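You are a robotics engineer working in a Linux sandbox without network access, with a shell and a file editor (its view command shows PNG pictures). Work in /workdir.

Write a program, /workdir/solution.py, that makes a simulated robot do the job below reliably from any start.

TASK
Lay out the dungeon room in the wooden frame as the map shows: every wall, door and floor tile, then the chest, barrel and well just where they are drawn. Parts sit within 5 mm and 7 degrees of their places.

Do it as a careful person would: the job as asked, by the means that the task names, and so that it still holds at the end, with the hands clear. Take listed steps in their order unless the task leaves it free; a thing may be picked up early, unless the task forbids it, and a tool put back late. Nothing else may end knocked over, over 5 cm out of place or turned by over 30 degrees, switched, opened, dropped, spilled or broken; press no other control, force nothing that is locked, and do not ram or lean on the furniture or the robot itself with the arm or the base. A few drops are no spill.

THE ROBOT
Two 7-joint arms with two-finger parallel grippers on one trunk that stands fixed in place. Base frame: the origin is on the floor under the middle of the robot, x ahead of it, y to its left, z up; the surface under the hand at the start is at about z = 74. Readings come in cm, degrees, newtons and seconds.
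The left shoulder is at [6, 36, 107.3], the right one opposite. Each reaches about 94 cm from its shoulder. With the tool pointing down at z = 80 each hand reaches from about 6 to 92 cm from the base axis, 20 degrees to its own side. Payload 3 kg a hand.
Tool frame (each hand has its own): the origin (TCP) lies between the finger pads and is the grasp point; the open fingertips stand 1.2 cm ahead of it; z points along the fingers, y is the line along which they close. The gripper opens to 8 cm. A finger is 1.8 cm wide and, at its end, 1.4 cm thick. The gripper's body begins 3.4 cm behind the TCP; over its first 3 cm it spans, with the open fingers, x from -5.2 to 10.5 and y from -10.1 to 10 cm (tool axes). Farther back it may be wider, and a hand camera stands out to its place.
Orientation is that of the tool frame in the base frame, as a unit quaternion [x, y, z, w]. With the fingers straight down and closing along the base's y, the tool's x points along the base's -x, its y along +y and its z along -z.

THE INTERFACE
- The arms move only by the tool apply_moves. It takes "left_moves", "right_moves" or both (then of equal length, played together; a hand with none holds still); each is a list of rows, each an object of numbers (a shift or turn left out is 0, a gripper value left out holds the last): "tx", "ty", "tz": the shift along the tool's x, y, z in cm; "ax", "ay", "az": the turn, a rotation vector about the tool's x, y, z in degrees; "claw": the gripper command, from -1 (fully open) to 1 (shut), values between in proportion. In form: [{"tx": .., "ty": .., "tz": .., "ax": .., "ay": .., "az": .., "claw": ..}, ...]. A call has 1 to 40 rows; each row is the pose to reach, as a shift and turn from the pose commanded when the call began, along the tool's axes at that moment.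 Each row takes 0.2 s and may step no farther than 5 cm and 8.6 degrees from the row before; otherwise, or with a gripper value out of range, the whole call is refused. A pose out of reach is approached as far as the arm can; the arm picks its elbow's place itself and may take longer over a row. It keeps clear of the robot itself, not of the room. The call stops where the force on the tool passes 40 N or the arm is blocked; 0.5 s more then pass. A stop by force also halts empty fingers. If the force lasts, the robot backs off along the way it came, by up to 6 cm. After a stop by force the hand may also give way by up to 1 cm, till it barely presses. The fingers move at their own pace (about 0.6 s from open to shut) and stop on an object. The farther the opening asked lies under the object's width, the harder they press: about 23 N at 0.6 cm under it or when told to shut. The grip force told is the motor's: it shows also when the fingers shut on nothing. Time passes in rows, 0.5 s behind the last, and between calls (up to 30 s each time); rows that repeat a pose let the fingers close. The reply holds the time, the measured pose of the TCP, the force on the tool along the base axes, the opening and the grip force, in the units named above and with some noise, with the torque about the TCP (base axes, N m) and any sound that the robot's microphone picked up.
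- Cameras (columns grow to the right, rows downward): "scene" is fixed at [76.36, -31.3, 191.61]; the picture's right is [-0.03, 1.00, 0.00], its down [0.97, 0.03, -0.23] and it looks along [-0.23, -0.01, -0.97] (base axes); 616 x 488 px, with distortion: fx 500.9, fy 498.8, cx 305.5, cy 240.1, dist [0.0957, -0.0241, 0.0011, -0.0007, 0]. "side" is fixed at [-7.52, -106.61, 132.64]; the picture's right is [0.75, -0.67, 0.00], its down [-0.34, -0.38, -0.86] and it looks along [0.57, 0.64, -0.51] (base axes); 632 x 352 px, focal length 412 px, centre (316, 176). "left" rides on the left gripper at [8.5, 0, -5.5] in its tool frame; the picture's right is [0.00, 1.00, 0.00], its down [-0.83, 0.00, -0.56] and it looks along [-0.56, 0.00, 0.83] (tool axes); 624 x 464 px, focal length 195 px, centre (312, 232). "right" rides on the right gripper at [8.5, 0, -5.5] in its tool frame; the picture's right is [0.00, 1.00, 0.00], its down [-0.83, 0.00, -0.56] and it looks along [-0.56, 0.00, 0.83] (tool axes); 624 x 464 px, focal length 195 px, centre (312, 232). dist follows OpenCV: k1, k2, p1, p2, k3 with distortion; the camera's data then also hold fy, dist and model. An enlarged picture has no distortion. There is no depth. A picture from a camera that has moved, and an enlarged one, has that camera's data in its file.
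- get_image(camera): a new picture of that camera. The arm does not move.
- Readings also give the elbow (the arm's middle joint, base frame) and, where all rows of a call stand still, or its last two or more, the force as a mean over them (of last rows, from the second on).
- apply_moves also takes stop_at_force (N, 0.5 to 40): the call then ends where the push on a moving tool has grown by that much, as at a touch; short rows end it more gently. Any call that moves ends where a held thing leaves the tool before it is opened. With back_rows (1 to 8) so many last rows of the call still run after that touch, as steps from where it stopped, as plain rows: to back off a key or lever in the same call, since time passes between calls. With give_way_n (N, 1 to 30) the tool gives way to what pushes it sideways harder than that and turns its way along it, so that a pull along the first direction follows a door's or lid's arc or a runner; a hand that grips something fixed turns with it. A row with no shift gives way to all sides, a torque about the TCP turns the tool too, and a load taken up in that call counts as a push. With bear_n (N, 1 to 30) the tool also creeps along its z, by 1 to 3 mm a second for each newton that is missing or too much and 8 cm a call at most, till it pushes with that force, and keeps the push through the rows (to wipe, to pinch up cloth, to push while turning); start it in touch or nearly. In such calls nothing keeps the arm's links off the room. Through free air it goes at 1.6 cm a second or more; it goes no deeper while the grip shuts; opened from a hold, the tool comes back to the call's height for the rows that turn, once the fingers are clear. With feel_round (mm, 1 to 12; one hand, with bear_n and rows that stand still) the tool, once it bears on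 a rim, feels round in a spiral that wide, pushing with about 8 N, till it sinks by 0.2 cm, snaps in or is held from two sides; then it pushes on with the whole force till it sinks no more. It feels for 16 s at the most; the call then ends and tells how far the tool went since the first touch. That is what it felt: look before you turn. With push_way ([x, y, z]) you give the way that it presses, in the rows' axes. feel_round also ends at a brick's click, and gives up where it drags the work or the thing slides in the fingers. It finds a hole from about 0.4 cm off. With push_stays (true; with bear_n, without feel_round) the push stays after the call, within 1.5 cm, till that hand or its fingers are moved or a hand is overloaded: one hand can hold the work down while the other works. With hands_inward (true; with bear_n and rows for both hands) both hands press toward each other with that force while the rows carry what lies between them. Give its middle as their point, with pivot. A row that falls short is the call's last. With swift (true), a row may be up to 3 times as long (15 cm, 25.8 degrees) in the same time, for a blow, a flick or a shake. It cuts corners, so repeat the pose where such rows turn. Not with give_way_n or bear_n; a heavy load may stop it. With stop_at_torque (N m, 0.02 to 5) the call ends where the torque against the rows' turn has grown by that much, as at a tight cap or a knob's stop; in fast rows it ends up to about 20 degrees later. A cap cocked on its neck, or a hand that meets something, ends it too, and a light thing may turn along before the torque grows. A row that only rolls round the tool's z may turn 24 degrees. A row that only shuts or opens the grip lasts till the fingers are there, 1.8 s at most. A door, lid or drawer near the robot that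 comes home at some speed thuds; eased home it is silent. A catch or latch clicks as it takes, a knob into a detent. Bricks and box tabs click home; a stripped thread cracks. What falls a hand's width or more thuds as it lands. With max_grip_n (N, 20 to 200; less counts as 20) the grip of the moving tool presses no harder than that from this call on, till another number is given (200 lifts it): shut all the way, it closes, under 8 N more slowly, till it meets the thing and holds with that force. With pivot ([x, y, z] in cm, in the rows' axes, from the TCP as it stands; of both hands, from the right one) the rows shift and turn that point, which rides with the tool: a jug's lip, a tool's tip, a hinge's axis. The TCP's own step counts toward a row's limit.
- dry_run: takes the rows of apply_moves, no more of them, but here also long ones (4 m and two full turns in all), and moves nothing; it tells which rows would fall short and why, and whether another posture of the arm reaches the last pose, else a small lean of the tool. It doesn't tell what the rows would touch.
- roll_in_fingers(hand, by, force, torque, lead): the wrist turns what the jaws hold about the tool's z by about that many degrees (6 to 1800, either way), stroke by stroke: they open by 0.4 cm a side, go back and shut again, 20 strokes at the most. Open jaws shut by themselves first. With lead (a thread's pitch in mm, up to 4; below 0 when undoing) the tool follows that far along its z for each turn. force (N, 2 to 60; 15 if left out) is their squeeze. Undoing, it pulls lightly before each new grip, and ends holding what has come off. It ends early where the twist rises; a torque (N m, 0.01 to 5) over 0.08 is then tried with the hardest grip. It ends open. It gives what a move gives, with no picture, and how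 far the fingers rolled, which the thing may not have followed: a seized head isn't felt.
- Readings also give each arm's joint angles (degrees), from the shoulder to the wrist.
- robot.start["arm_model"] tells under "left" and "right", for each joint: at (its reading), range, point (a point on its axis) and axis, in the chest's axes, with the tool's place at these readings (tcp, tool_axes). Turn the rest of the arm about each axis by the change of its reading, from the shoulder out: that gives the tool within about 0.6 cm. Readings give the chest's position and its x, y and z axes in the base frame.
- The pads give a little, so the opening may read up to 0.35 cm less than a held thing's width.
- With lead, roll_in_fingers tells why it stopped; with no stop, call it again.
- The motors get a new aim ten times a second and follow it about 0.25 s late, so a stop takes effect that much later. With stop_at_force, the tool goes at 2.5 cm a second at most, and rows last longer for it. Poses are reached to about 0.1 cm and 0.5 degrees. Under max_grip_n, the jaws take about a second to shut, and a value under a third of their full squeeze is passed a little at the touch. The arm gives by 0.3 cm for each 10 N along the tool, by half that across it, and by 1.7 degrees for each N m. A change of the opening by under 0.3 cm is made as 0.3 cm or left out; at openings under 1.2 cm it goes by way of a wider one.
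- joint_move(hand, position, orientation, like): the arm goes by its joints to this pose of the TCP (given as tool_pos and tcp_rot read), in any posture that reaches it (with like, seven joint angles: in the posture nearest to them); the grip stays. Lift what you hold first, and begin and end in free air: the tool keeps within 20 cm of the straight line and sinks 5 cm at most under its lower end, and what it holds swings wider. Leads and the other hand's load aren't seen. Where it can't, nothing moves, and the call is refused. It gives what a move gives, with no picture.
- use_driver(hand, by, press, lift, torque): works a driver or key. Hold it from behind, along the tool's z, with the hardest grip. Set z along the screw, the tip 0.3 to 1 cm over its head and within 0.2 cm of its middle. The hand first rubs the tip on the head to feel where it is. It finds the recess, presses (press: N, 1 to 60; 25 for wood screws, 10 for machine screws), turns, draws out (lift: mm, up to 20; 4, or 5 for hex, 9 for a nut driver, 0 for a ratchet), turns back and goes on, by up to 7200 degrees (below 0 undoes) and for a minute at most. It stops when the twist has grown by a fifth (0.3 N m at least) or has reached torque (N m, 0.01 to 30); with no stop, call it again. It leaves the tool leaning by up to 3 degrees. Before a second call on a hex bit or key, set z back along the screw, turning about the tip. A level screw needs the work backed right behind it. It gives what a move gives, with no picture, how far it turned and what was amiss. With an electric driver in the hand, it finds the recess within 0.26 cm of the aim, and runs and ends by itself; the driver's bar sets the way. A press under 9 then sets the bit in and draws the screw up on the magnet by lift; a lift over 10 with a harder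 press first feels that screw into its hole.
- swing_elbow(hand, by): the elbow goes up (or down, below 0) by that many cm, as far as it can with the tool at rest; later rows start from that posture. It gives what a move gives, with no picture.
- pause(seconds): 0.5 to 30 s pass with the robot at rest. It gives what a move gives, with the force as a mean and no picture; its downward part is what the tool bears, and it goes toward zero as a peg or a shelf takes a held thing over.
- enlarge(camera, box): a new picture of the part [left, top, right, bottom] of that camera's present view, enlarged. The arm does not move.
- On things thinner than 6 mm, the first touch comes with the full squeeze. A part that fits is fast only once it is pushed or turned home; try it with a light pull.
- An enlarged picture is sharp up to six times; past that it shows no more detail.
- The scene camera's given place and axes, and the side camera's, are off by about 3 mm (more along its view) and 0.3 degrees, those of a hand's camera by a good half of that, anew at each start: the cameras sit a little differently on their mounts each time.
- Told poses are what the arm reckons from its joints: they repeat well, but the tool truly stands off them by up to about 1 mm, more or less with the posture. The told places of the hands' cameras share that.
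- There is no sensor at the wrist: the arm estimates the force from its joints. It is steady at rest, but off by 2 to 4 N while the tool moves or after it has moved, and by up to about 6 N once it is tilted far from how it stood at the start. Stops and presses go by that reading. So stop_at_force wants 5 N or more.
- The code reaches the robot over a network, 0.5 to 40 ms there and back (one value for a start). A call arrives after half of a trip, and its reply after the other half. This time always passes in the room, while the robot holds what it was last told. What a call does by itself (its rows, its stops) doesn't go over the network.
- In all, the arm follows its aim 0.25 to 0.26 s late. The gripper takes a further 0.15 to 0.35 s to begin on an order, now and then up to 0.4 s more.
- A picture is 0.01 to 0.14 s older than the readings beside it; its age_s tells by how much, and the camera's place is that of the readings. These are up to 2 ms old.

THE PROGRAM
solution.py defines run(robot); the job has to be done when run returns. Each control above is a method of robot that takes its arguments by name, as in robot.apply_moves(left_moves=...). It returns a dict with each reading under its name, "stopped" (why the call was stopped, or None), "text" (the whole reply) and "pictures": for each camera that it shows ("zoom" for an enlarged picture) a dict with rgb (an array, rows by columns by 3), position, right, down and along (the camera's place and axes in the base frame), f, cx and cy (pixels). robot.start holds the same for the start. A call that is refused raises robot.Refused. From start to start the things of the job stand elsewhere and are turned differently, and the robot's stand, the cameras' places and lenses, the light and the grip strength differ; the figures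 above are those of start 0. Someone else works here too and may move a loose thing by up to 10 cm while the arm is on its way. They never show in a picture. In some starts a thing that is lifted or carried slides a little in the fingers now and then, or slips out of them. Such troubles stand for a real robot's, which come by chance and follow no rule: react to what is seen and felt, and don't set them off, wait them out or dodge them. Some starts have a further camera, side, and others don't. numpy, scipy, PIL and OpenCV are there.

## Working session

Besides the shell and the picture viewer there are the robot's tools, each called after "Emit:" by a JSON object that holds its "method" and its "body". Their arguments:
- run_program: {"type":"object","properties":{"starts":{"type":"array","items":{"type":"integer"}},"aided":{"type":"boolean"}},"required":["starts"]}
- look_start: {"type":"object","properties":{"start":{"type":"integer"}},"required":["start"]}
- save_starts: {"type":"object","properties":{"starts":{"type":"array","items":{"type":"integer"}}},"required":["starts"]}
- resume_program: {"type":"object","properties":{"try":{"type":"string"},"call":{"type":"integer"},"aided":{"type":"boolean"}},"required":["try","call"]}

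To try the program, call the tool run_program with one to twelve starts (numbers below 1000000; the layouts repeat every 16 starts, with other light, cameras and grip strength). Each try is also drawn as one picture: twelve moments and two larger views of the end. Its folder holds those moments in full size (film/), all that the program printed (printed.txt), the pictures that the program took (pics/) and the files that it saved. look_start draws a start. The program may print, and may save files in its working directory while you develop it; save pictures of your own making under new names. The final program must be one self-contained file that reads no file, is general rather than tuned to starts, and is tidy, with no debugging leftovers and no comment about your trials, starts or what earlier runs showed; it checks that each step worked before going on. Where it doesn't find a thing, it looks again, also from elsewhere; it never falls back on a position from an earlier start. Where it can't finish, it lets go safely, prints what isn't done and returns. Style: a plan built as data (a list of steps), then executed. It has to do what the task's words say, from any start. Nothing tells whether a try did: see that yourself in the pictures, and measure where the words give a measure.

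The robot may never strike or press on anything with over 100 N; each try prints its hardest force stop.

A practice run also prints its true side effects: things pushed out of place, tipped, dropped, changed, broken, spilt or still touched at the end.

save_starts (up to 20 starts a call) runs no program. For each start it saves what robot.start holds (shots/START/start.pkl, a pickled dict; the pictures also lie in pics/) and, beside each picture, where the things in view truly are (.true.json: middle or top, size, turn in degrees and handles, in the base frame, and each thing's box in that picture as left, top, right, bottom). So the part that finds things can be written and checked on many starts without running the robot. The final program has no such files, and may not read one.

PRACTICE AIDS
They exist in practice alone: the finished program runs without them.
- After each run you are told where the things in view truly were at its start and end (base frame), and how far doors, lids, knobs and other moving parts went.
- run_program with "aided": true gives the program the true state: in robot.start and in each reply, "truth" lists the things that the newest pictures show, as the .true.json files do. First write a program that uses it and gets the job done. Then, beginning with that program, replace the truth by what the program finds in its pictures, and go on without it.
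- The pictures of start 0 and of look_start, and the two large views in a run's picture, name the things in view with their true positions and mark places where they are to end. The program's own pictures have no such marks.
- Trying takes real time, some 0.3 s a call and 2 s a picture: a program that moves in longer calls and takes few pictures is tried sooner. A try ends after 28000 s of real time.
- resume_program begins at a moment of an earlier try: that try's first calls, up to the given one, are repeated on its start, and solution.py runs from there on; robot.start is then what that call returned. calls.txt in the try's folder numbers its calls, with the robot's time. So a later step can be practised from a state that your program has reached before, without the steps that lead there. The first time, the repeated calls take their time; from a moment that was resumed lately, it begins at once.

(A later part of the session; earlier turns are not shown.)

```bash
cd /workdir && cat src/c_arm.py src/g_paint.py src/g_skin.py src/g_stereo.py
```

```text
# ---------------------------------------------------------------------------- the arm

class Arm:
    """Moves one hand to poses in the base frame."""

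    SPAN = (22.0, 71.7)                 # how near to the shoulder and how far the wrist can be
    WRIST_BACK, WRIST_ASIDE = 20.7, 8.8
    ROLL_MIDDLE, ROLL_RANGE = 45.0, 158.0
    EASY_POSTURE = [0, -15, 0, 140, 0, 55, 0]

    def __init__(self, robot, hand):
        self.robot, self.hand = robot, hand
        chest = np.array(robot.start["chest position"])
        self.shoulder = chest + robot.start["arm_model"][hand]["point"][1]
        self.home = hand_pose(self.around(45, 0, TABLE_ABOUT + 30))
        self.offset = np.zeros(3)       # from the tool's told place to where its camera puts it
        self.note(robot.start)

    def note(self, reply):
        self.pose = np.eye(4)
        self.pose[:3, :3] = Rotation.from_quat(reply[self.hand + "_tcp_rot"]).as_matrix()
        self.pose[:3, 3] = reply[self.hand + "_tool_pos"] + self.offset
        self.opening = reply[self.hand + "_opening"]
        self.elbow = reply[self.hand + "_elbow"]
        self.joints = reply[self.hand + "_joint angles"]
        self.dropped = "left the tool" in (reply.get("stopped") or "")
        return reply.get("stopped")

    def agree_with(self, pose):
        self.offset += pose[:3, 3] - self.pose[:3, 3]
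        self.pose = pose

    def bearing(self, place):
        return np.degrees(np.arctan2(place[1] - self.shoulder[1], place[0] - self.shoulder[0]))

    def around(self, radius, bearing, z):
        """The point at this distance and bearing from the shoulder."""
        return carried(upright(*self.shoulder[:2], z, bearing), (radius, 0.0, 0.0))

    def roll(self, pose):
        """About how far the last joint is wound from the middle of its range."""
        x, y, _ = (self.shoulder - pose[:3, 3]) @ pose[:3, :3]
        return wrapped(np.degrees(np.arctan2(y, x)) - self.ROLL_MIDDLE)

    def yaw(self, pose):
        """The hand's yaw, counted the way that the last joint can wind to it."""
        about_there = self.bearing(pose[:3, 3]) + self.ROLL_MIDDLE + self.roll(pose)
        return about_there + wrapped(yaw_of(pose @ FINGERS_DOWN) - about_there)

    def angles(self, pose):
        """The hand's lean as a level rotation vector, and its yaw."""
        yaw = self.yaw(pose)
        return np.r_[turn_of(pose @ FINGERS_DOWN @ upright(yaw=-yaw))[:2], yaw]

    def wrist(self, pose):
        back = carried(pose, (0.0, 0.0, -self.WRIST_BACK))
        inward = self.shoulder - back
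        return back + self.WRIST_ASIDE * unit(inward - pose[:3, 2] * (inward @ pose[:3, 2]))

    def leeway(self, pose):
        """Roughly how many cm the pose lies within the arm's reach."""
        span = length(self.wrist(pose) - self.shoulder)
        roll = self.ROLL_RANGE - abs(self.roll(pose))
        return min(span - self.SPAN[0], self.SPAN[1] - span, roll / 5)

    def between(self, start, goal, parts):
        """The poses at these parts of the straight way from start to goal."""
        first, last = (np.r_[pose[:3, 3], self.angles(pose)] for pose in (start, goal))
        return [shifted(x, y, z, (lean_x, lean_y, 0.0)) @ upright(yaw=yaw) @ FINGERS_DOWN
                for x, y, z, lean_x, lean_y, yaw in first + np.outer(parts, last - first)]

    def path(self, start, goals, step=4.5, turn=7.8):
        """The poses on the straight ways from goal to goal, at most so far apart."""
        poses = []
        for start, goal in zip([start, *goals], goals):
            steps = max(length(goal[:3, 3] - start[:3, 3]) / step,
                        length(self.angles(goal) - self.angles(start)) / turn, 1)
            poses += self.between(start, goal, spaced(0, 1, 1 / steps)[1:])
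        return poses

    def rows(self, poses, opening=None):
        rows = []
        for pose in poses:
            step = inverse(self.pose) @ pose
            values = np.r_[step[:3, 3], turn_of(step)].tolist()
            rows.append(dict(zip(("tx", "ty", "tz", "ax", "ay", "az"), values)))
            if opening is not None:
                rows[-1]["claw"] = float(np.clip(1 - 2 * opening / WIDE_OPEN, -1, 1))
        return {self.hand + "_moves": rows}

    def reaches(self, *goals):
        """Whether the robot itself expects to get through these poses."""
        poses = self.path(self.pose, goals)[-40:]
        return "short" not in self.robot.dry_run(**self.rows(poses))["text"]

    def move(self, *goals, opening=None, step=4.5, **options):
        """Go through the goals. Returns why it stopped early, or None."""
        poses = self.path(self.pose, goals, step) + [goals[-1]]
        for first in range(0, len(poses), 40):
            batch = poses[first:first + 40]
            stopped = self.note(self.robot.apply_moves(**self.rows(batch, opening), **options))
            miss = inverse(batch[-1]) @ self.pose
            if stopped:
                return stopped
            if length(miss[:3, 3]) > 0.5 or length(turn_of(miss)) > 2.5:
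                return "the hand fell short"
        return None

    def grip(self, opening):
        return self.note(self.robot.apply_moves(**self.rows([self.pose], opening)))

    def square_elbow(self):
        """Bring the elbow back over the arm's line if it has wandered to one side."""
        across = unit(np.cross(self.wrist(self.pose) - self.shoulder, UP))
        if abs((self.elbow - self.shoulder) @ across) > 7.0:
            self.note(self.robot.swing_elbow(hand=self.hand, by=15))

    @property
    def wound(self):
        """Whether the joints that turn the upper arm have wound up against each other."""
        return abs(self.joints[2]) > 80

    def unwind(self):
        turn = Rotation.from_matrix(self.home[:3, :3]).as_quat()
        self.note(self.robot.joint_move(hand=self.hand, position=self.home[:3, 3].tolist(),
                                        orientation=turn.tolist(), like=self.EASY_POSTURE))


# ---------------------------------------------------------------------------- props among the stones

class Colours:
    """Views in which only a prop's colour counts as solid: its warmth, or the well's water."""

    ALIKE = 0.7

    def __init__(self, prop, views, others, place):
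        self.prop_form, self.form = prop.form, WATER if prop.form is WELL else prop.form
        self.others = others
        lookalikes = joined(body.solids for body in others if body.form is MAP)
        if self.form is not WATER:
            lookalikes += joined(body.solids for body in others if body.form in (CHEST, BARREL))
            lookalikes += [carried(body.pose, corners(grown(block, 0.15))) for body in others
                           for block in FRAME.blocks[1:] if body.form is FRAME]
        self.views = [(self.tinted(view, view.scale(place)), view.clear * (1 - view.cover(lookalikes)))
                      for view in views]

    def tinted(self, view, scale):
        red, green, blue = view.logs
        margin = (np.minimum(blue - red - 0.55, 2.5 * (blue - green - 0.14)) if self.form is WATER
                  else red - blue - 0.2)
        twin = copy(view)
        twin.solid = np.clip(0.5 + margin / 0.3, 0, 1)
        for operation, radius in ((cv2.MORPH_OPEN, 0.07), (cv2.MORPH_CLOSE, 0.16)):
            twin.solid = cv2.morphologyEx(twin.solid, operation, disc(radius * scale + 0.5))
        return twin

    def unhidden(self, point):
        """The views, without what stands between them and this point."""
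        def hiding(view):
            return [solid for body in self.others for solid in body.solids
                    if solid[:, 2].max() > point[2] and body.form is not MAP
                    and length((solid.mean(0) - view.place)[:2]) < length((point - view.place)[:2])]

        return [(view, usable * (1 - view.cover(hiding(view)))) for view, usable in self.views]

    def overlap(self, pose, views):
        """How well the prop in this pose and the colour around it cover each other, up to 1."""
        body, both, either = Body(self.form, pose), 0.0, 0.0
        around = carried(pose, corners(grown(self.form.bounds, 0.5)))
        for view, usable in views:
            near = (view.cover([around]) > 0) & (usable > 0)
            inside, shown = view.cover(body.solids)[near] > 0, view.solid[near] > 0.5
            both += (inside & shown).sum() / view.scale(body.place) ** 2
            either += (inside | shown).sum() / view.scale(body.place) ** 2
        return both / max(either, 1.0 + len(views) / 2)

    def fitted(self, pose, freedom=SLIDING):
        """The overlap and the pose after moving the prop onto its colour."""
        body = Body(self.form, pose)
        views = self.unhidden(body.middle)
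        fit_piece(body, views, (0.8, 0.4, 0.2, 0.15), freedom)
        return self.overlap(body.pose, views), body.pose

    def spots(self, place, table):
        """The points near the place at which most views show the colour."""
        points = lattice(spaced(-20, 20, 0.5) + place[0], spaced(-20, 20, 0.5) + place[1],
                         spaced(1, 9, 0.5) + table)
        votes = sum(sample(blurred(view.solid * usable, 0.6 * view.scale(place)), view.project(points))
                    for view, usable in self.views)
        return points[spread_out(points, np.where(votes > 0.6, votes - points[:, 2] / 50, -np.inf), 2.5, 3)]

    def guesses(self, spot, level):
        """The likeliest poses in which the prop rests on the level with its colour at the spot."""
        poses, views = [], self.unhidden(spot)
        for rest, yaw in itertools.product(self.prop_form.rests, range(0, 180, 30)):
            pose = upright(yaw=yaw) @ rest
            shift = (spot - Body(self.form, pose).middle)[:2]
            if self.prop_form.period or tilt_of(rest) > 1 or not yaw:
                poses.append(shifted(*shift, level - Body(self.prop_form, pose).bottom) @ pose)
        return sorted(poses, key=lambda pose: self.overlap(pose, views))[-8:]


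# ---------------------------------------------------------------------------- following a piece

def first_hits(piece, origin, rays):
    """Where rays from one point first meet the piece, in its own axes; nan where they miss."""
    origin, rays = carried(inverse(piece.pose), origin), rays @ piece.pose[:3, :3]
    nearest = np.full(len(rays), np.nan)
    for planes in piece.form.planes:
        slopes = rays @ planes[:, :3].T
        reach = -(planes[:, :3] @ origin + planes[:, 3]) / np.where(slopes == 0, 1e-9, slopes)
        entry = np.where(slopes < 0, reach, -np.inf).max(1)
        leave = np.where(slopes >= 0, reach, np.inf).min(1)
        nearest = np.fmin(nearest, np.where(entry < leave, entry, np.nan))
    return origin + nearest[:, None] * rays


class Skin:
    """The look of a piece, from a picture in which its pose is known, to find it again by."""

    COARSE, FINE = 0.14, 0.05       # the sizes of the detail that is compared
    ALIKE = 0.2
    # The motions to try, in the hand's axes, and which part of them seldom happens.
    IN_FINGERS = lattice(spaced(-1.4, 1.4, 0.2), [0], spaced(-0.8, 1.8, 0.2),
                         [0], spaced(-30, 30, 3), [0]), 0
    LET_GO = lattice(spaced(-0.6, 0.6, 0.2), spaced(-0.6, 0.6, 0.2), spaced(-0.4, 0.8, 0.4),
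                     [0], [0], spaced(-8, 8, 4)), 2

    def __init__(self, view, piece):
        self.scale = view.scale(piece.place)
        mask = cv2.erode(view.cover(piece.solids), disc(0.08 * self.scale)) * view.clear
        pixels = np.argwhere(mask > 0)[:, ::-1].astype(float)
        pixels = np.random.default_rng(0).permutation(pixels)[:2500]
        points = first_hits(piece, view.place, view.rays(pixels))
        looks = [sample(self.features(view, piece, size), pixels) for size in (self.COARSE, self.FINE)]
        valid = np.isfinite(np.hstack([points, *looks])).all(1)
        self.points = points[valid]
        self.looks = {self.COARSE: looks[0][valid], self.FINE: looks[1][valid]}

    @staticmethod
    def features(view, piece, size):
        """Local contrast and colour, which change little with the light; nan behind the hand."""
        red, green, blue = view.logs
        sigma = size * view.scale(piece.place)
        grey = (red + green + blue) / 3
        layers = [grey - blurred(grey, 2.5 * sigma + 3), 0.6 * (red - green), 0.6 * (blue - green)]
        features = blurred(np.dstack(layers), sigma)
        features[view.clear == 0] = np.nan
        return features

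    def find(self, view, piece, motions, seldom):
        """The piece's pose among these motions in the hand's axes, and how alike it looks there."""
        def posed(motion):
            return view.hand @ shifted(*motion[:3], motion[3:]) @ inverse(view.hand) @ piece.pose

        def errors(poses, size, count):
            points = np.array([carried(pose, self.points[:count]) for pose in poses])
            return sample(features[size], view.project(points), np.nan) - self.looks[size][:count]

        def unlikeness(poses, size, count):
            squares = np.minimum((errors(poses, size, count) ** 2).sum(-1) / spreads[size], 3.0)
            return np.nan_to_num(squares, nan=1.2).mean(-1)

        def refined(motion, free):
            steps = np.diag([0.03, 0.03, 0.03, 0.5, 0.5, 0.5])[free]
            for size, count in [(self.COARSE, 800)] * 6 + [(self.FINE, 2500)] * 6:
                probes = np.vstack([np.zeros(6), steps, -steps])
                here, *around = errors([posed(motion + probe) for probe in probes], size, count)
                slopes = np.subtract(*np.split(np.array(around), 2)) / 2
                valid = np.isfinite(slopes.sum(0) + here).all(-1)
                weights = 1 / np.sqrt(1 + 4 * (here[valid] ** 2).sum(-1, keepdims=True) / spreads[size])
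                slopes = (slopes[:, valid] * weights).reshape(len(steps), -1)
                normal = slopes @ slopes.T
                change = np.linalg.solve(normal + (1e-3 * normal.trace() + 1e-9) * np.eye(len(steps)),
                                         slopes @ (here[valid] * weights).ravel())
                motion = motion - np.clip(change, -6, 6) @ steps
            return motion

        spreads = {size: looks[:, 0].var() + 1e-3 for size, looks in self.looks.items()}
        features = {size: self.features(view, piece, size) for size in self.looks}
        rough = unlikeness([posed(motion) for motion in motions], self.COARSE, 300)
        free, usual = np.ptp(motions, axis=0) > 0, np.abs(motions[:, seldom]) < 1e-6
        found = [refined(motion, free & (np.arange(6) != seldom))
                 for motion in (np.zeros(6), motions[usual][rough[usual].argmin()])]
        found += [refined(motion, free) for motion in motions[np.argsort(rough)[:2]]]
        scores = unlikeness([posed(motion) for motion in found], self.FINE, 2500)
        best = np.argmin(scores + [0.01 * length(motion[:3]) + 0.25 * min(abs(motion[seldom]), 0.4)
                                   for motion in found])
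        return posed(found[best]), 1 - scores[best] / 1.5


# ---------------------------------------------------------------------------- finding a lost piece

def grain(view):
    """The picture's fine texture at an even contrast; nan behind the hand."""
    grey = view.logs.mean(0)
    detail = grey - blurred(grey, 3.0)
    return np.where(view.clear > 0, detail / np.sqrt(blurred(detail ** 2, 3.0) + 0.02 ** 2), np.nan)


def heights_seen(views, table):
    """For each pixel of the first view, the height at which the others show the same; else nan."""
    first, *others = views
    grains = [grain(view) for view in views]
    quad = np.float32(lattice((0, first.size[0]), (0, first.size[1] / 2)))
    levels = table + np.arange(-0.45, 9.5, 0.15)
    costs = []
    for level in levels:
        unlike = []
        for view, texture in zip(others, grains[1:]):
            warp = cv2.getPerspectiveTransform(quad, np.float32(view.project(first.on_level(quad, level))))
            warped = cv2.warpPerspective(texture, warp, tuple(first.size.tolist()), borderValue=np.nan,
                                         flags=cv2.INTER_LINEAR | cv2.WARP_INVERSE_MAP)
            unlike.append(blurred(np.fmin((warped - grains[0]) ** 2, 2.0), 2.2)[::2, ::2])
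        costs.append(sum(unlike) - np.max(unlike, axis=0))       # one view may be blocked
    costs = np.array(costs)
    best = costs[1:-1].argmin(0) + 1
    below, least, above = (np.take_along_axis(costs, best[None] + k, 0)[0] for k in (-1, 0, 1))
    rival = np.where(np.abs(np.arange(len(levels))[:, None, None] - best) > 4, costs, np.inf).min(0)
    heights = levels[best] + 0.075 * (below - above) / np.maximum(below - 2 * least + above, 1e-6)
    sure = (least < 0.6) & (least < 0.62 * rival - 0.02) & (least <= np.minimum(below, above))
    return np.where(sure, heights, np.nan).astype(np.float32)


FACING = 0.6     # points are matched to faces that are near them and turned to the camera


@lru_cache
def face_tree(form):
    points, normals = form.faces
    return KDTree(np.hstack([points, FACING * normals]))


class Relief:
    """What sets of pictures from nearby places show: points on things, and free space before them."""

    def __init__(self, table):
        self.table, self.views, self.heights = table, [], []
        self.points, self.sights = np.empty((0, 3)), np.empty((0, 3))

    def add(self, views):
        view, heights = views[0], heights_seen(views, self.table)
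        heights[((view.evidence < 0) & (view.clear > 0))[::2, ::2]] = self.table
        self.views.append(view)
        self.heights.append(heights)
        high = (heights > self.table + 0.35).astype(np.uint8)
        pixels = np.argwhere(high & (cv2.boxFilter(high, -1, (3, 3), normalize=False) > 4))
        points = view.on_level(2.0 * pixels[:, ::-1], heights[tuple(pixels.T)][:, None])
        points = np.vstack([self.points, points[length(points - view.place) < 38]])
        sights = np.vstack([self.sights, unit(view.place - points[len(self.points):])])
        keep = np.unique(np.round(points / GRAIN), axis=0, return_index=True)[1]
        self.points, self.sights = points[keep], sights[keep]

    def heaps(self, size, bodies, place, count):
        """The densest heaps of points near the place that lie on none of the bodies."""
        free = length((self.points - place)[:, :2]) < 24
        for body in bodies:
            free &= body.gaps_to(self.points) > (1.5 if body.form is MAP else 0.35)
        free = np.flatnonzero(free)
        for _ in range(count):
            if len(free) < 20:
                break
            points = self.points[free]
            crowds = KDTree(points).query_ball_point(points[::3], 1.5, return_length=True)
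            middle = points[3 * crowds.argmax()]
            for _ in range(3):
                inside = length((points - middle)[:, :2]) < size
                middle = np.percentile(points[inside], (3, 97), axis=0).mean(0)
            yield free[inside]
            free = free[~inside]

    def seen_through(self, body):
        """How many points of the body's surface lie where the views show free space."""
        points, normals = body.form.faces
        points = carried(body.pose, points - 0.35 * normals)
        through = [sample(heights, view.project(points) / 2, np.nan) < points[:, 2] - 0.45
                   for view, heights in zip(self.views, self.heights)]
        return np.any(through, axis=0).sum()

    def contradicts(self, body):
        return self.seen_through(body) > 0.08 * len(body.form.faces[0])

    def aligned(self, body, chosen, reaches):
        """The body moved so that its surface lies on the chosen points."""
        points, normals = body.form.faces
        tree, pose = face_tree(body.form), body.pose
        for reach in reaches:
            local = carried(inverse(pose), self.points[chosen])
            nearest = tree.query(np.hstack([local, FACING * self.sights[chosen] @ pose[:3, :3]]))[1]
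            offsets = local - points[nearest]
            weights = 1 / (1 + (length(offsets) / reach) ** 2)
            rows, sides = [], []
            for weight, normal in [(1.0, normals[nearest])] + [(0.25, axis) for axis in np.eye(3)]:
                normal = weight * weights[:, None] * normal
                rows.append(np.hstack([normal, np.cross(local, normal)]))
                sides.append((offsets * normal).sum(1))
            step = np.linalg.lstsq(np.vstack(rows), np.concatenate(sides), rcond=1e-3)[0]
            pose = pose @ shifted(*step[:3], np.degrees(step[3:]))
        return Body(body.form, pose, body.kind)

    def merit(self, body, chosen, others):
        """The number of chosen points that the body accounts for, less what speaks against it."""
        fits = np.exp(-(body.form.gaps(carried(inverse(body.pose), self.points[chosen])) / 0.2) ** 2)
        inner = carried(body.pose, body.form.probes)
        sunk = (inner[:, 2] < self.table) | np.any([other.gaps_to(inner) < 0 for other in others], 0)
        return fits.sum() - self.seen_through(body) - sunk.mean() * len(body.form.faces[0])

    def guesses(self, piece, others, place):
        """Poses, any way up, in which the piece accounts for a heap; each with that heap."""
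        rough = []
        for heap in self.heaps(0.8 * piece.form.reach + 0.7, others, place, 3):
            low, high = np.percentile(self.points[heap], (3, 97), axis=0)
            for rest, yaw in itertools.product(piece.form.rests, range(0, 360, 30)):
                guess = Body(piece.form, upright(yaw=yaw) @ rest, piece.kind)
                shift = (low + high - guess.edges.min(0) - guess.edges.max(0)) / 2
                guess.pose = shifted(*shift[:2], high[2] - guess.edges[:, 2].max()) @ guess.pose
                guess = self.aligned(guess, heap[::len(heap) // 200 + 1], (2, 2, 1, 1, 0.5, 0.5))
                rough.append((self.merit(guess, heap, others), guess, heap))
        return [(self.aligned(guess, heap, [0.5] * 4 + [0.25] * 8), heap)
                for _, guess, heap in sorted(rough, key=first_item)[-12:]]

    def right_way_up(self, piece):
        """The piece's pose, turned over if it is much alike at both ends and the colours say so."""
        if piece.form not in (FLAT, WELL):
            return piece.pose
        top, votes = piece.form.bounds[1, 2], 0.1 * piece.pose[2, 2]
        for view, (z, side) in itertools.product(self.views, ((top - 0.1, 1), (0.0, -1))):
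            patch = carried(piece.pose, lattice(spaced(-0.4, 0.4, 0.2), spaced(-0.4, 0.4, 0.2), [z]))
            pixels = view.project(patch)
            facing = side * unit(view.place - patch[0]) @ piece.pose[:3, 2]
            if facing > 0.3 and sample(view.clear, pixels).min() > 0.9:
                warmth = np.median(sample(view.logs[0] - view.logs[2], pixels))
                water_or_stone = warmth < (-0.45 if piece.form is WELL else 0.3)
                votes += side * facing * (1 if water_or_stone else -1)
        return piece.pose if votes > 0 else piece.pose @ about((0, 0, top / 2), shifted(turn=(180, 0, 0)))
```

```bash
cd /workdir && cat dev/wrap.py dev/resume.py dev/ed.py dev/t10.py dev/data.py dev/sheet.py dev/t33.py; for d in runs/016_*; do echo "== $d"; cat $d/printed.txt | head -30 | cut -c1-140; done
```

```text
# ---- development logging (not part of the final program)
import pickle, time, traceback, io, base64, zlib
np.set_printoptions(suppress=True, linewidth=200, precision=2)
_out=open('log.txt','w'); _log=[]; _S={'n':0,'clock':0,'calls':0}; _snaps=[]; _RESUME=None
def P(*a): print(f"[{_S['clock']:.0f} p{_S['n']-1}]",*a,file=_out,flush=True)
def _p(T): return np.r_[T[:3,3],turn_of(T)].round(2)
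def _q(T): return f'({T[0,3]:.1f},{T[1,3]:.1f},{T[2,3]:.1f} y{yaw_of(T):.0f} t{tilt_of(T):.0f})'
def _wrap(cls,name,after=None,before=None):
    f=getattr(cls,name)
    def g(*a,**k):
        if before: before(*a,**k)
        t=time.time(); r=f(*a,**k)
        if after: after(r,time.time()-t,*a,**k)
        return r
    setattr(cls,name,g)
def _note(r,t,arm,reply):
    _S['clock']=reply.get('clock',0); _S['reply']=reply
    if r: P('  STOP',r[:110],arm.pose[:3,3],reply.get(arm.hand+'_ft_force'),arm.opening)
    if 'sound' in reply.get('text','') or 'thud' in reply.get('text',''): P('  SOUND',[l for l in reply['text'].split('\n') if 'sound' in l or 'thud' in l])
_wrap(Arm,'note',_note)
def _look(v,t,eye,*a):
    v.n=_S['n']; _S['n']+=1
    _log.append(dict(tag='view',n=v.n,opening=v.opening,pic=dict(rgb=cv2.imencode('.png',v.rgb.astype(np.uint8))[1],f=v.focal,cx=v.centre[0]+.5,cy=v.centre[1]+.5,right=v.told[:3,0],down=v.told[:3,1],along=v.told[:3,2],position=v.told[:3,3])))
_wrap(Eye,'look',_look)
def _mv(r,t,arm,*g,**k):
    if r=='the hand fell short': P('  SHORT',_p(g[-1]),_p(arm.pose),_S['reply'].get(arm.hand+'_joint angles'),_S['reply']['text'][:200])
_wrap(Arm,'move',_mv)
_wrap(Arm,'grip',lambda r,t,arm,o:P('  grip',round(o,2),'->',arm.opening,_S['reply'].get(arm.hand+'_finger_force'),_S['reply'].get(arm.hand+'_ft_force')))
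_wrap(Arm,'reaches',lambda r,t,arm,*g:r or P('  dry run refuses',g[-1][:3,3],arm.angles(g[-1]),round(arm.leeway(g[-1]),1),'from',arm.pose[:3,3],arm.angles(arm.pose),_S['dry'][:400]))
def _state(sc): return dict(laid=[(p.kind,p.pose) for p in sc.laid],loose=[(p.kind,p.pose) for p in sc.loose],lost=[(p.kind,p.pose) for p in sc.lost])
def _rec(r,t,sc,views):
    P(f'recognise {t:.0f}s',len(sc.loose),' '.join(f'{p.kind}{"?"*int(p.doubtful)}({p.place[0]:.1f},{p.place[1]:.1f},{yaw_of(p.pose):.0f}{"T"*int(tilt_of(p.pose)>5)})' for p in sc.loose))
    _log.append(dict(tag='survey',views=[v.n for v in views],**_state(sc)))
_wrap(Scene,'recognise',_rec)
def _rev0(sc,relief,place):
    _S['rev']={p:p.pose for p in sc.laid+sc.loose+sc.lost}
    _log.append(dict(tag='revise',views=[v.n for v in relief.views],place=place,**_state(sc)))
    P('  through',[(p.kind,round(relief.seen_through(p)/len(p.form.faces[0]),3)) for p in sc.laid+sc.loose if relief.seen_through(p)>0.03*len(p.form.faces[0])])
_wrap(Scene,'revise',lambda r,t,sc,rel,pl:P(f' REVISE {t:.0f}s at',pl.round(1),[v.n for v in rel.views],[f'{p.kind}{_q(w)}->{_q(p.pose)}' for p,w in _S['rev'].items() if p.pose is not w],'lost',[p.kind for p in sc.lost]),_rev0)
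def _fit(r,t,sc,p,views,*o):
    if len(views)==1 and o[:1]!=((0.25,0.15),):
        d=inverse(_S['was'])@p.pose; P(f'  fit {r:.2f} moved',_p(d)[[0,1,5]]); _log.append(dict(tag='fit',view=views[0].n,kind=p.kind,was=_S['was'],pose=p.pose,loose=[(q.kind,q.pose) for q in sc.besides(p)],laid=[(q.kind,q.pose) for q in sc.laid]))
_wrap(Scene,'fit',_fit,lambda sc,p,*a:_S.update(was=p.pose))
_wrap(Skin,'__init__',lambda r,t,s,v,p:setattr(s,'ref',(v.n,p.pose)))
def _find(r,t,s,v,p,m,*a,**k):
    P(f'  skin {r[1]:.2f} in hand axes',_p(inverse(v.hand)@r[0]@inverse(p.pose)@v.hand),'at',_p(inverse(_S['job'].scene.frame.pose)@r[0]))
    _log.append(dict(tag='skin',ref=s.ref,view=v.n,kind=p.kind,was=p.pose,pose=r[0],like=r[1],held=m is Skin.IN_FINGERS[0]))
_wrap(Skin,'find',_find)
def _co(w,m):
    a=w.arm; P(' MOVE',m.piece.kind,_q(m.piece.pose),'hand',a.angles(m.piece.pose@m.grasp.pose).round(),'->',_q(m.way.poses[-1]),a.angles(m.way.poses[-1]@m.grasp.pose).round(),f'w{m.grasp.width:.2f} c{m.grasp.cost:.1f} s{m.grasp.skew},{m.grasp.sweep} way{m.way.cost:.1f}','' if m.way.precise else 'ASIDE')
_wrap(Worker,'carry_out',None,_co)
_wrap(Worker,'seat',lambda r,t,j,way,*a:P('  seat',r,_p(inverse(way.poses[-1])@j.hold.piece.pose),_S['reply'].get('right_ft_force')))
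for _n in ('recover','survey','tidy','lay','push','keep_in_reach','check'):
    _wrap(Job,_n,None,lambda j,s:P('STEP',f"#{len(_snaps)-1}",s,'j',np.round(j.worker.arm.joints[:3]),'off',j.worker.arm.offset))
_wrap(Arm,'unwind',lambda r,t,a:P('  UNWOUND',a.joints),lambda a:P('  UNWIND',a.joints))
_wrap(Planner,'drag',lambda r,t,p,b:P('  DRAG',b.kind,r and (p.arm.angles(r[0]),r[1],p.arm.leeway(r[0]))))
_wrap(Scene,'search_by_colour',lambda r,t,s,p,*a:P('  colour',p.kind,round(r[0],2),r[1] is not None and _q(r[1])))
def _cf(r,t,c,pose,*a):
    if len(c.views)==1: P('  colour fit',round(r[0],2),_p(inverse(pose)@r[1])); _log.append(dict(tag='colour',view=c.views[0][0].n,form=[k for k,f in FORMS.items() if f is c.prop_form][0],was=pose,pose=r[1]))
_wrap(Colours,'fitted',_cf)
def _ov(r,t,c,pose,views):
    if views is c.views: P('  colour in hand',round(r,2)); _log.append(dict(tag='colour',view=c.views[0][0].n,form=[k for k,f in FORMS.items() if f is c.prop_form][0],was=pose,pose=pose))
_wrap(Colours,'overlap',_ov)
class _Pk(pickle.Pickler):
    def persistent_id(self,o):
        if isinstance(o,(Form,type)):
            for k,v in globals().items():
                if v is o and not k.startswith('_') and (isinstance(o,Form) or o.__module__==Job.__module__): return k
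class _Up(pickle.Unpickler):
    def persistent_load(self,k): return globals()[k]
def _snap(job):
    _S['job']=job; w=job.worker; f=io.BytesIO()
    _Pk(f).dump(dict(job={k:v for k,v in vars(job).items() if k not in('worker','actions')},setbacks=w.planner.setbacks,hold=w.hold,shoulder=w.arm.shoulder,eye=dict(mount=w.eye.mount,correction=w.eye.correction,whole=dict(rgb=np.zeros(w.eye.whole['rgb'].shape,np.uint8),**{k:w.eye.whole[k] for k in('f','cx','cy')}))))
    _snaps.append((_S['calls'],_S['clock'],zlib.compress(f.getvalue())))
_wrap(Job,'execute',None,_snap)
_wrap(Job,'accept',lambda r,t,j:_snap(j))
_ti=Trouble.__init__
def _tinit(self,*a): _ti(self,*a); P('TROUBLE',*a)
Trouble.__init__=_tinit
class _Proxy:
    def __init__(s,r): s.r=r; s.start=r.start; s.Refused=r.Refused
    def __getattr__(s,n):
        def f(**k):
            try: r=getattr(s.r,n)(**k)
            except s.Refused as e: P('REFUSED',n,e); raise
            if n=='dry_run': _S['dry']=r['text']
            _S['calls']+=1
            return r
        return f
def _resumed(robot):
    d=_Up(io.BytesIO(zlib.decompress(base64.b64decode(_RESUME[1])))).load(); _S['calls']=_RESUME[0]
    arm=Arm.__new__(Arm); arm.robot,arm.hand,arm.shoulder,arm.offset=robot,'right',d['shoulder'],np.zeros(3); arm.home=hand_pose(arm.around(45,0,104)); arm.note(robot.start)
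    eye=Eye.__new__(Eye); vars(eye).update(d['eye'],robot=robot,arm=arm)
    w=Worker(arm,eye,d['job']['scene']); w.planner.setbacks,w.hold=d['setbacks'],d['hold']
    job=Job(w,d['job']['plan']); vars(job).update(d['job']); job.attempts.clear(); _S['job']=job
    _hook(job)
    try: job.execute(); print('done')
    except Stuck as e: print('Stuck',e)
    arm.move(at_height(arm.pose,90),hand_pose((45,-36,102)))
def _hook(job): pass
_run=run
def run(robot):
    t=time.time()
    try: (_resumed if _RESUME else _run)(_Proxy(robot))
    except Exception: P(traceback.format_exc()); raise
    finally:
        j=_S.get('job'); P('real time',round(time.time()-t))
        if j: pickle.dump(dict(log=_log,snaps=_snaps,mount=j.worker.eye.mount,correction=j.worker.eye.correction,frame=j.scene.frame.pose,board=j.scene.board.pose,end=_state(j.scene)),open('log.pkl','wb'))
import sys,pickle,base64,subprocess,glob
run,k=sys.argv[1],int(sys.argv[2]); run=glob.glob(f'/workdir/runs/{run}*')[0]
calls,clock,blob=pickle.load(open(run+'/log.pkl','rb'))['snaps'][k]
subprocess.run('/workdir/dev/mk.sh')
with open('/workdir/solution.py','a') as f:
    f.write(f'_RESUME=({calls},{base64.b64encode(blob)!r})\n')
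    if sys.argv[3:]: f.write(open(sys.argv[3]).read())
print(run,'call',calls,clock,[l for l in open(run+'/calls.txt') if l.split()[0]==str(calls)])
def sub(path, old, new, count=1):
    path='/workdir/'+path; s=open(path).read(); assert s.count(old)>=1,(path,old); open(path,'w').write(s.replace(old,new,count))
def between(path, start, end, new):
    path='/workdir/'+path; s=open(path).read(); i=s.index(start); j=s.index(end,i) if end else len(s); open(path,'w').write(s[:i]+new+s[j:])
from data import *
import time,os,core
class FakeArm(Arm):
    def __init__(s): s.shoulder=np.array([6,-36,107.3]); s.pose=hand_pose((55,-36,100)); s.opening=8; s.hand='right'; s.dropped=False; s.robot=types.SimpleNamespace(Refused=KeyError); s.rows_=0; s.w=None; s.joints=[0]*7
    def reaches(s,*g): return True
    def move(s,*g,opening=None,step=4.5,**k):
        P=s.path(s.pose,g,step); s.rows_+=len(P)+3; s.pose=g[-1]; s.opening=opening or s.opening; s.last=P
    def grip(s,o): s.opening=o or s.w
    def square_elbow(s): pass
D=Drawing({(0, 2), (3, 3), (2, 0)},{(2, 1)},{'chest':(2.6,2.6,90),'barrel':(-2.58,2.58,0),'well':(-2.58,-2.58,0)})
class Sim(Worker):
    notes=None
    def confirm(s,*a): pass
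    def close_up(s,*a): pass
    def watch(s): pass
    def memorise(s): pass
    def put_prop(s,way):
        s.go(way.hands(s.hold.hand)[0]); s.press(way.hands(s.hold.hand)[-1]); s.let_go()
    def drag(s,p):
        a=p.place.round(1); d=s.planner.drag(p); assert d,('no drag',p.kind,a); s.notes.append(f'DRAG {p.kind} {a} {d and (s.arm.angles(d[0]).round(),d[1].round(1),s.arm.leeway(d[0]).round(1))}'); super().drag(p)
    def find_again(s,*a): pass
    def inspect(s,place):
        for p in list(s.scene.lost):
            if tilt_of(p.pose)<46 and s.scene.frame.gap_to(p.place[None])>1.1: p.pose=upright(*p.place[:2],s.scene.table,yaw_of(p.pose))
            s.scene.lost.remove(p); s.scene.loose.append(p)
    def go(s,goal,opening=None):
        a=s.arm.pose; load=s.hold and s.hold.piece; super().go(goal,opening)
        P=s.arm.last
        if load:
            top=max(Body(load.form,q@inverse(s.hold.hand)).bottom for q in P)-s.scene.table
            s.tops.append(round(top,1))
        for q in P[1:-2]:
            B=hands([q],s.arm.opening)+([Body(load.form,q@inverse(s.hold.hand))] if load else [])
            hit=[o.kind for o in s.scene.bodies for b in B if b.touches(o,-0.02)]
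            if hit: s.notes.append(f'HIT {hit} {q[:3,3].round(1)}'); break
    def carry_out(s,m):
        if len(s.notes)>25: raise Stuck('loop')
        p,g,way=m.piece,m.grasp,m.way; h=p.pose@g.before; s.arm.w=g.width
        if hand_tilt(h)>1 or g.cost or not way.precise or way.cost>1.5: s.notes.append(f'{p.kind}{p.place[:2].round()} lean {hand_tilt(h):.0f}/{hand_tilt(way.poses[-1]@g.pose):.0f} c{g.cost:.1f} s{g.skew},{g.sweep} lw{s.arm.leeway(h):.1f} w{way.cost:.1f}'+('' if way.precise else f' ASIDE {way.poses[-1][:2,3].round()} t{tilt_of(way.poses[-1]):.0f}'))
        super().carry_out(m)
core.Skin.__init__=lambda *a:None
def scene_of(st):
    if os.path.exists(f'/workdir/dev/full{st}.pkl'):
        fr,b,all_=pickle.load(open(f'/workdir/dev/full{st}.pkl','rb')); sc=Scene(fr,b); sc.loose=[Body(FORMS[k],p,k) for k,p in all_]; return sc
    fr,b,props=pickle.load(open(f'/workdir/dev/cache{st}.pkl','rb')); sc=Scene(fr,b)
    sc.loose=[Body(FORMS[k],at_height(p,sc.table),k) for k,p in props]+[Body(FORMS[KIND[T['name']]],upright(*T['centre'][:2],sc.table,T['yaw']),KIND[T['name']]) for T in truth(st)]
    return sc
def job_of(sc):
    w=Sim(FakeArm(),types.SimpleNamespace(look=lambda *a:None),sc); w.notes=[]; w.tops=[]
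    return Job(w,build_plan(D))
if __name__=='__main__':
  for st in (map(int,sys.argv[1:]) if sys.argv[1:] else RUNS):
    j=job_of(scene_of(st)); t=time.time()
    try: j.execute()
    except Stuck as e: j.worker.notes.append(f'FAIL {e}')
    print(st,round(time.time()-t),'s; rows',j.worker.arm.rows_,j.worker.notes,[float(x) for x in j.worker.tops],flush=True)
import sys,glob,pickle,types
sys.path.insert(0,'/workdir/dev')
import numpy as np
np.set_printoptions(suppress=True,linewidth=200)
import lib
from stats2 import truth
src=''.join(open(f).read() for f in sorted(glob.glob('/workdir/src/*.py')))
open('/workdir/dev/core.py','w').write(src)
from core import *
def load(path):
    d=pickle.load(open(path+'/log.pkl','rb'))
    eye=types.SimpleNamespace(mount=d['mount'],correction=d['correction'])
    V={}
    for l in d['log']: V.setdefault(l['tag'],[]).append(View(l['pic'],eye,l['opening']))
    return d,V
RUNS={int(p.split('start')[-1]):p for p in sorted(glob.glob('/workdir/runs/00[56]_*'))}
KIND={'flagstone tile':'flagstone','iron grate tile':'grate','straight wall tile':'wall','door wall tile':'door','blind corner tile':'corner','double door corner tile':'door corner'}
def run_log(path):
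    d=pickle.load(open(path+'/log.pkl','rb'))
    eye=types.SimpleNamespace(mount=d['mount'],correction=d['correction'])
    pics={l['n']:l for l in d['log'] if l['tag']=='view'}
    def view(n):
        p=dict(pics[n]['pic']); p['rgb']=cv2.imdecode(p['rgb'],1); v=View(p,eye,pics[n]['opening']); v.n=n; return v
    return d,view
def drawn(v,bodies=(),gain=1.3,cols=((255,255,0),(255,0,255),(0,255,255))):
    im=(v.rgb*gain*(.6+.4*v.clear[...,None])).clip(0,255).astype(np.uint8)
    for k,b in enumerate(bodies): cv2.drawContours(im,cv2.findContours(v.cover(b.solids),1,1)[0],-1,cols[k%len(cols)],1)
    cv2.putText(im,str(getattr(v,'n','')),(4,24),0,.8,(255,255,0),2)
    return im
def B(kind,pose): return Body(FORMS[kind],pose,kind)
from data import *
d,view=run_log(glob.glob('runs/'+sys.argv[1]+'*')[0])
ims=[drawn(view(int(n)),[],1.2) for n in sys.argv[2:]]
lib.save('dev/o.png',lib.sheet(ims,3,0.8 if len(ims)>6 else 1))
from data import *
d,view=run_log(glob.glob('runs/'+sys.argv[1]+'*')[0])
revs=[l for l in d['log'] if l['tag']=='revise' and length(l['place']-d['frame'][:3,3])<14]
ims=[]; LUT=cv2.applyColorMap(np.arange(256,dtype=np.uint8)[:,None],cv2.COLORMAP_JET)[:,0,::-1]
for l in revs[:int(sys.argv[2])]:
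    sc=Scene(d['frame'],d['board']); sc.laid=[B(*p) for p in l['laid']]; sc.loose=[B(*p) for p in l['loose']]
    r=Relief(sc.table)
    for n in l['views']: r.add([view(n+k) for k in range(4)])
    loc=carried(inverse(d['frame']),r.points)
    im=np.zeros((600,600,3),np.uint8)
    for p in loc[np.argsort(loc[:,2])]:
        if p[2]<2.5:
            c=LUT[int(np.clip(p[2]/2*255,0,255))]
            cv2.circle(im,(int(300-p[1]*25),int(300-p[0]*25)),3,c.tolist(),-1)
    ims.append(im)
    print(l['views'],len(loc))
    for p in sc.laid:
        q=carried(inverse(p.pose),r.points); m=(abs(q[:,:2]).max(1)<2.3)&(q[:,2]<2.5)
        for b in p.form.blocks[1:]: m&=gaps_to_boxes(q,b[None])>0.5
        q=q[m]
        print('  ',p.kind.ljust(12),carried(inverse(d['frame']),p.place).round(1),len(q),np.percentile(q[:,2],(10,25,50,75,90)).round(2) if len(q) else '', round(r.seen_through(p)/len(p.form.faces[0]),3))
lib.save('dev/o.png',np.hstack(ims))
== runs/016_start1
the corner at (7.6, -7.6): the corner does not go down
The room is laid out.
== runs/016_start10
the grate at (2.5, -2.5): the grate was not between the fingers
keeping the well in reach: something by the well has moved
keeping the well in reach: the well could not be taken where it lay
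keeping the well in reach: the well could not be taken where it lay
the corner at (7.6, -7.6): the corner does not go down
the door corner at (7.6, 7.6): the door corner does not go down
the door corner at (7.6, 7.6): the hand fell short
the corner at (-7.6, 7.6): the corner does not go down
the well at (-2.6, -2.6): the well has shifted too far in the fingers
the well at (-2.6, -2.6): the well has shifted too far in the fingers
the well at (-2.6, -2.6): the well has shifted too far in the fingers
the well at (-2.6, -2.6): the well has shifted too far in the fingers
the well at (-2.6, -2.6): the well has shifted too far in the fingers
The room is laid out.
== runs/016_start11
the flagstone at (2.5, 2.5): the flagstone slipped out of the fingers
the flagstone at (-2.5, 2.5): the flagstone slipped out of the fingers
the wall at (7.6, -2.5): the wall is not where it was seen
the barrel at (-2.6, 2.6): the barrel is not gripped as planned
The room is laid out.
== runs/016_start15
the flagstone at (-2.5, 2.5): something by the flagstone has moved
keeping the barrel in reach: the barrel could not be taken where it lay
keeping the barrel in reach: the barrel could not be taken where it lay
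keeping the barrel in reach: the barrel could not be taken where it lay
keeping the barrel in reach: the barrel could not be taken where it lay
keeping the barrel in reach: the barrel could not be taken where it lay
keeping the barrel in reach: the barrel could not be taken where it lay
keeping the barrel in reach: the barrel could not be taken where it lay
keeping the barrel in reach: the barrel could not be taken where it lay
keeping the barrel in reach: the barrel could not be taken where it lay
keeping the barrel in reach: the barrel could not be taken where it lay
Stopped: keeping the barrel in reach failed too often. Not done: keeping the barrel in reach; keeping the well in reach; the wall at (7.6, -
== runs/016_start3
the well at (-2.6, -2.6): the well has shifted too far in the fingers
the well at (-2.6, -2.6): the well has shifted too far in the fingers
the well at (-2.6, -2.6): the well has shifted too far in the fingers
the well at (-2.6, -2.6): the well has shifted too far in the fingers
the well at (-2.6, -2.6): the well has shifted too far in the fingers
the well at (-2.6, -2.6): the well has shifted too far in the fingers
The room is laid out.
== runs/016_start4
the flagstone at (-2.5, 2.5): the flagstone slipped out of the fingers
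the flagstone at (-2.5, 2.5): the flagstone slipped out of the fingers
the wall at (-2.5, 7.6): something by the wall has moved
the corner at (7.6, -7.6): the corner does not go down
the well at (-2.6, -2.6): the well has shifted too far in the fingers
the well at (-2.6, -2.6): the well has shifted too far in the fingers
The room is laid out.
== runs/016_start5
The room is laid out.
== runs/016_start7
the flagstone at (2.5, 2.5): the flagstone is not gripped as planned
the flagstone at (2.5, 2.5): the flagstone is not gripped as planned
the flagstone at (2.5, 2.5): the flagstone is not gripped as planned
the flagstone at (2.5, 2.5): the flagstone is not gripped as planned
the flagstone at (2.5, 2.5): the flagstone is not gripped as planned
the flagstone at (2.5, 2.5): the flagstone is not gripped as planned
the flagstone at (2.5, 2.5): the flagstone is not gripped as planned
the flagstone at (-2.5, -2.5): the flagstone is not gripped as planned
the flagstone at (-2.5, -2.5): the flagstone is not gripped as planned
the flagstone at (-2.5, -2.5): the flagstone is not gripped as planned
the flagstone at (-2.5, -2.5): the flagstone is not gripped as planned
the flagstone at (-2.5, -2.5): the flagstone is not gripped as planned
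the flagstone at (-2.5, -2.5): the flagstone is not gripped as planned
the flagstone at (-2.5, -2.5): the flagstone is not gripped as planned
the wall at (-7.6, -2.5): something by the wall has moved
the corner at (7.6, -7.6): the corner does not go down
the corner at (-7.6, -7.6): the corner does not go down
The room is laid out.
== runs/016_start8
the flagstone at (2.5, 2.5): the flagstone slipped out of the fingers
the grate at (2.5, -2.5): the grate slipped out of the fingers
the door at (-7.6, 2.5): the door slipped out of the fingers
the well at (-2.6, -2.5): the well has shifted too far in the fingers
The room is laid out.
== runs/016_start9
the corner at (-7.6, 7.6): the corner is not where it was seen
the corner at (-7.6, 7.6): there is no free way for the hand
The room is laid out.
```

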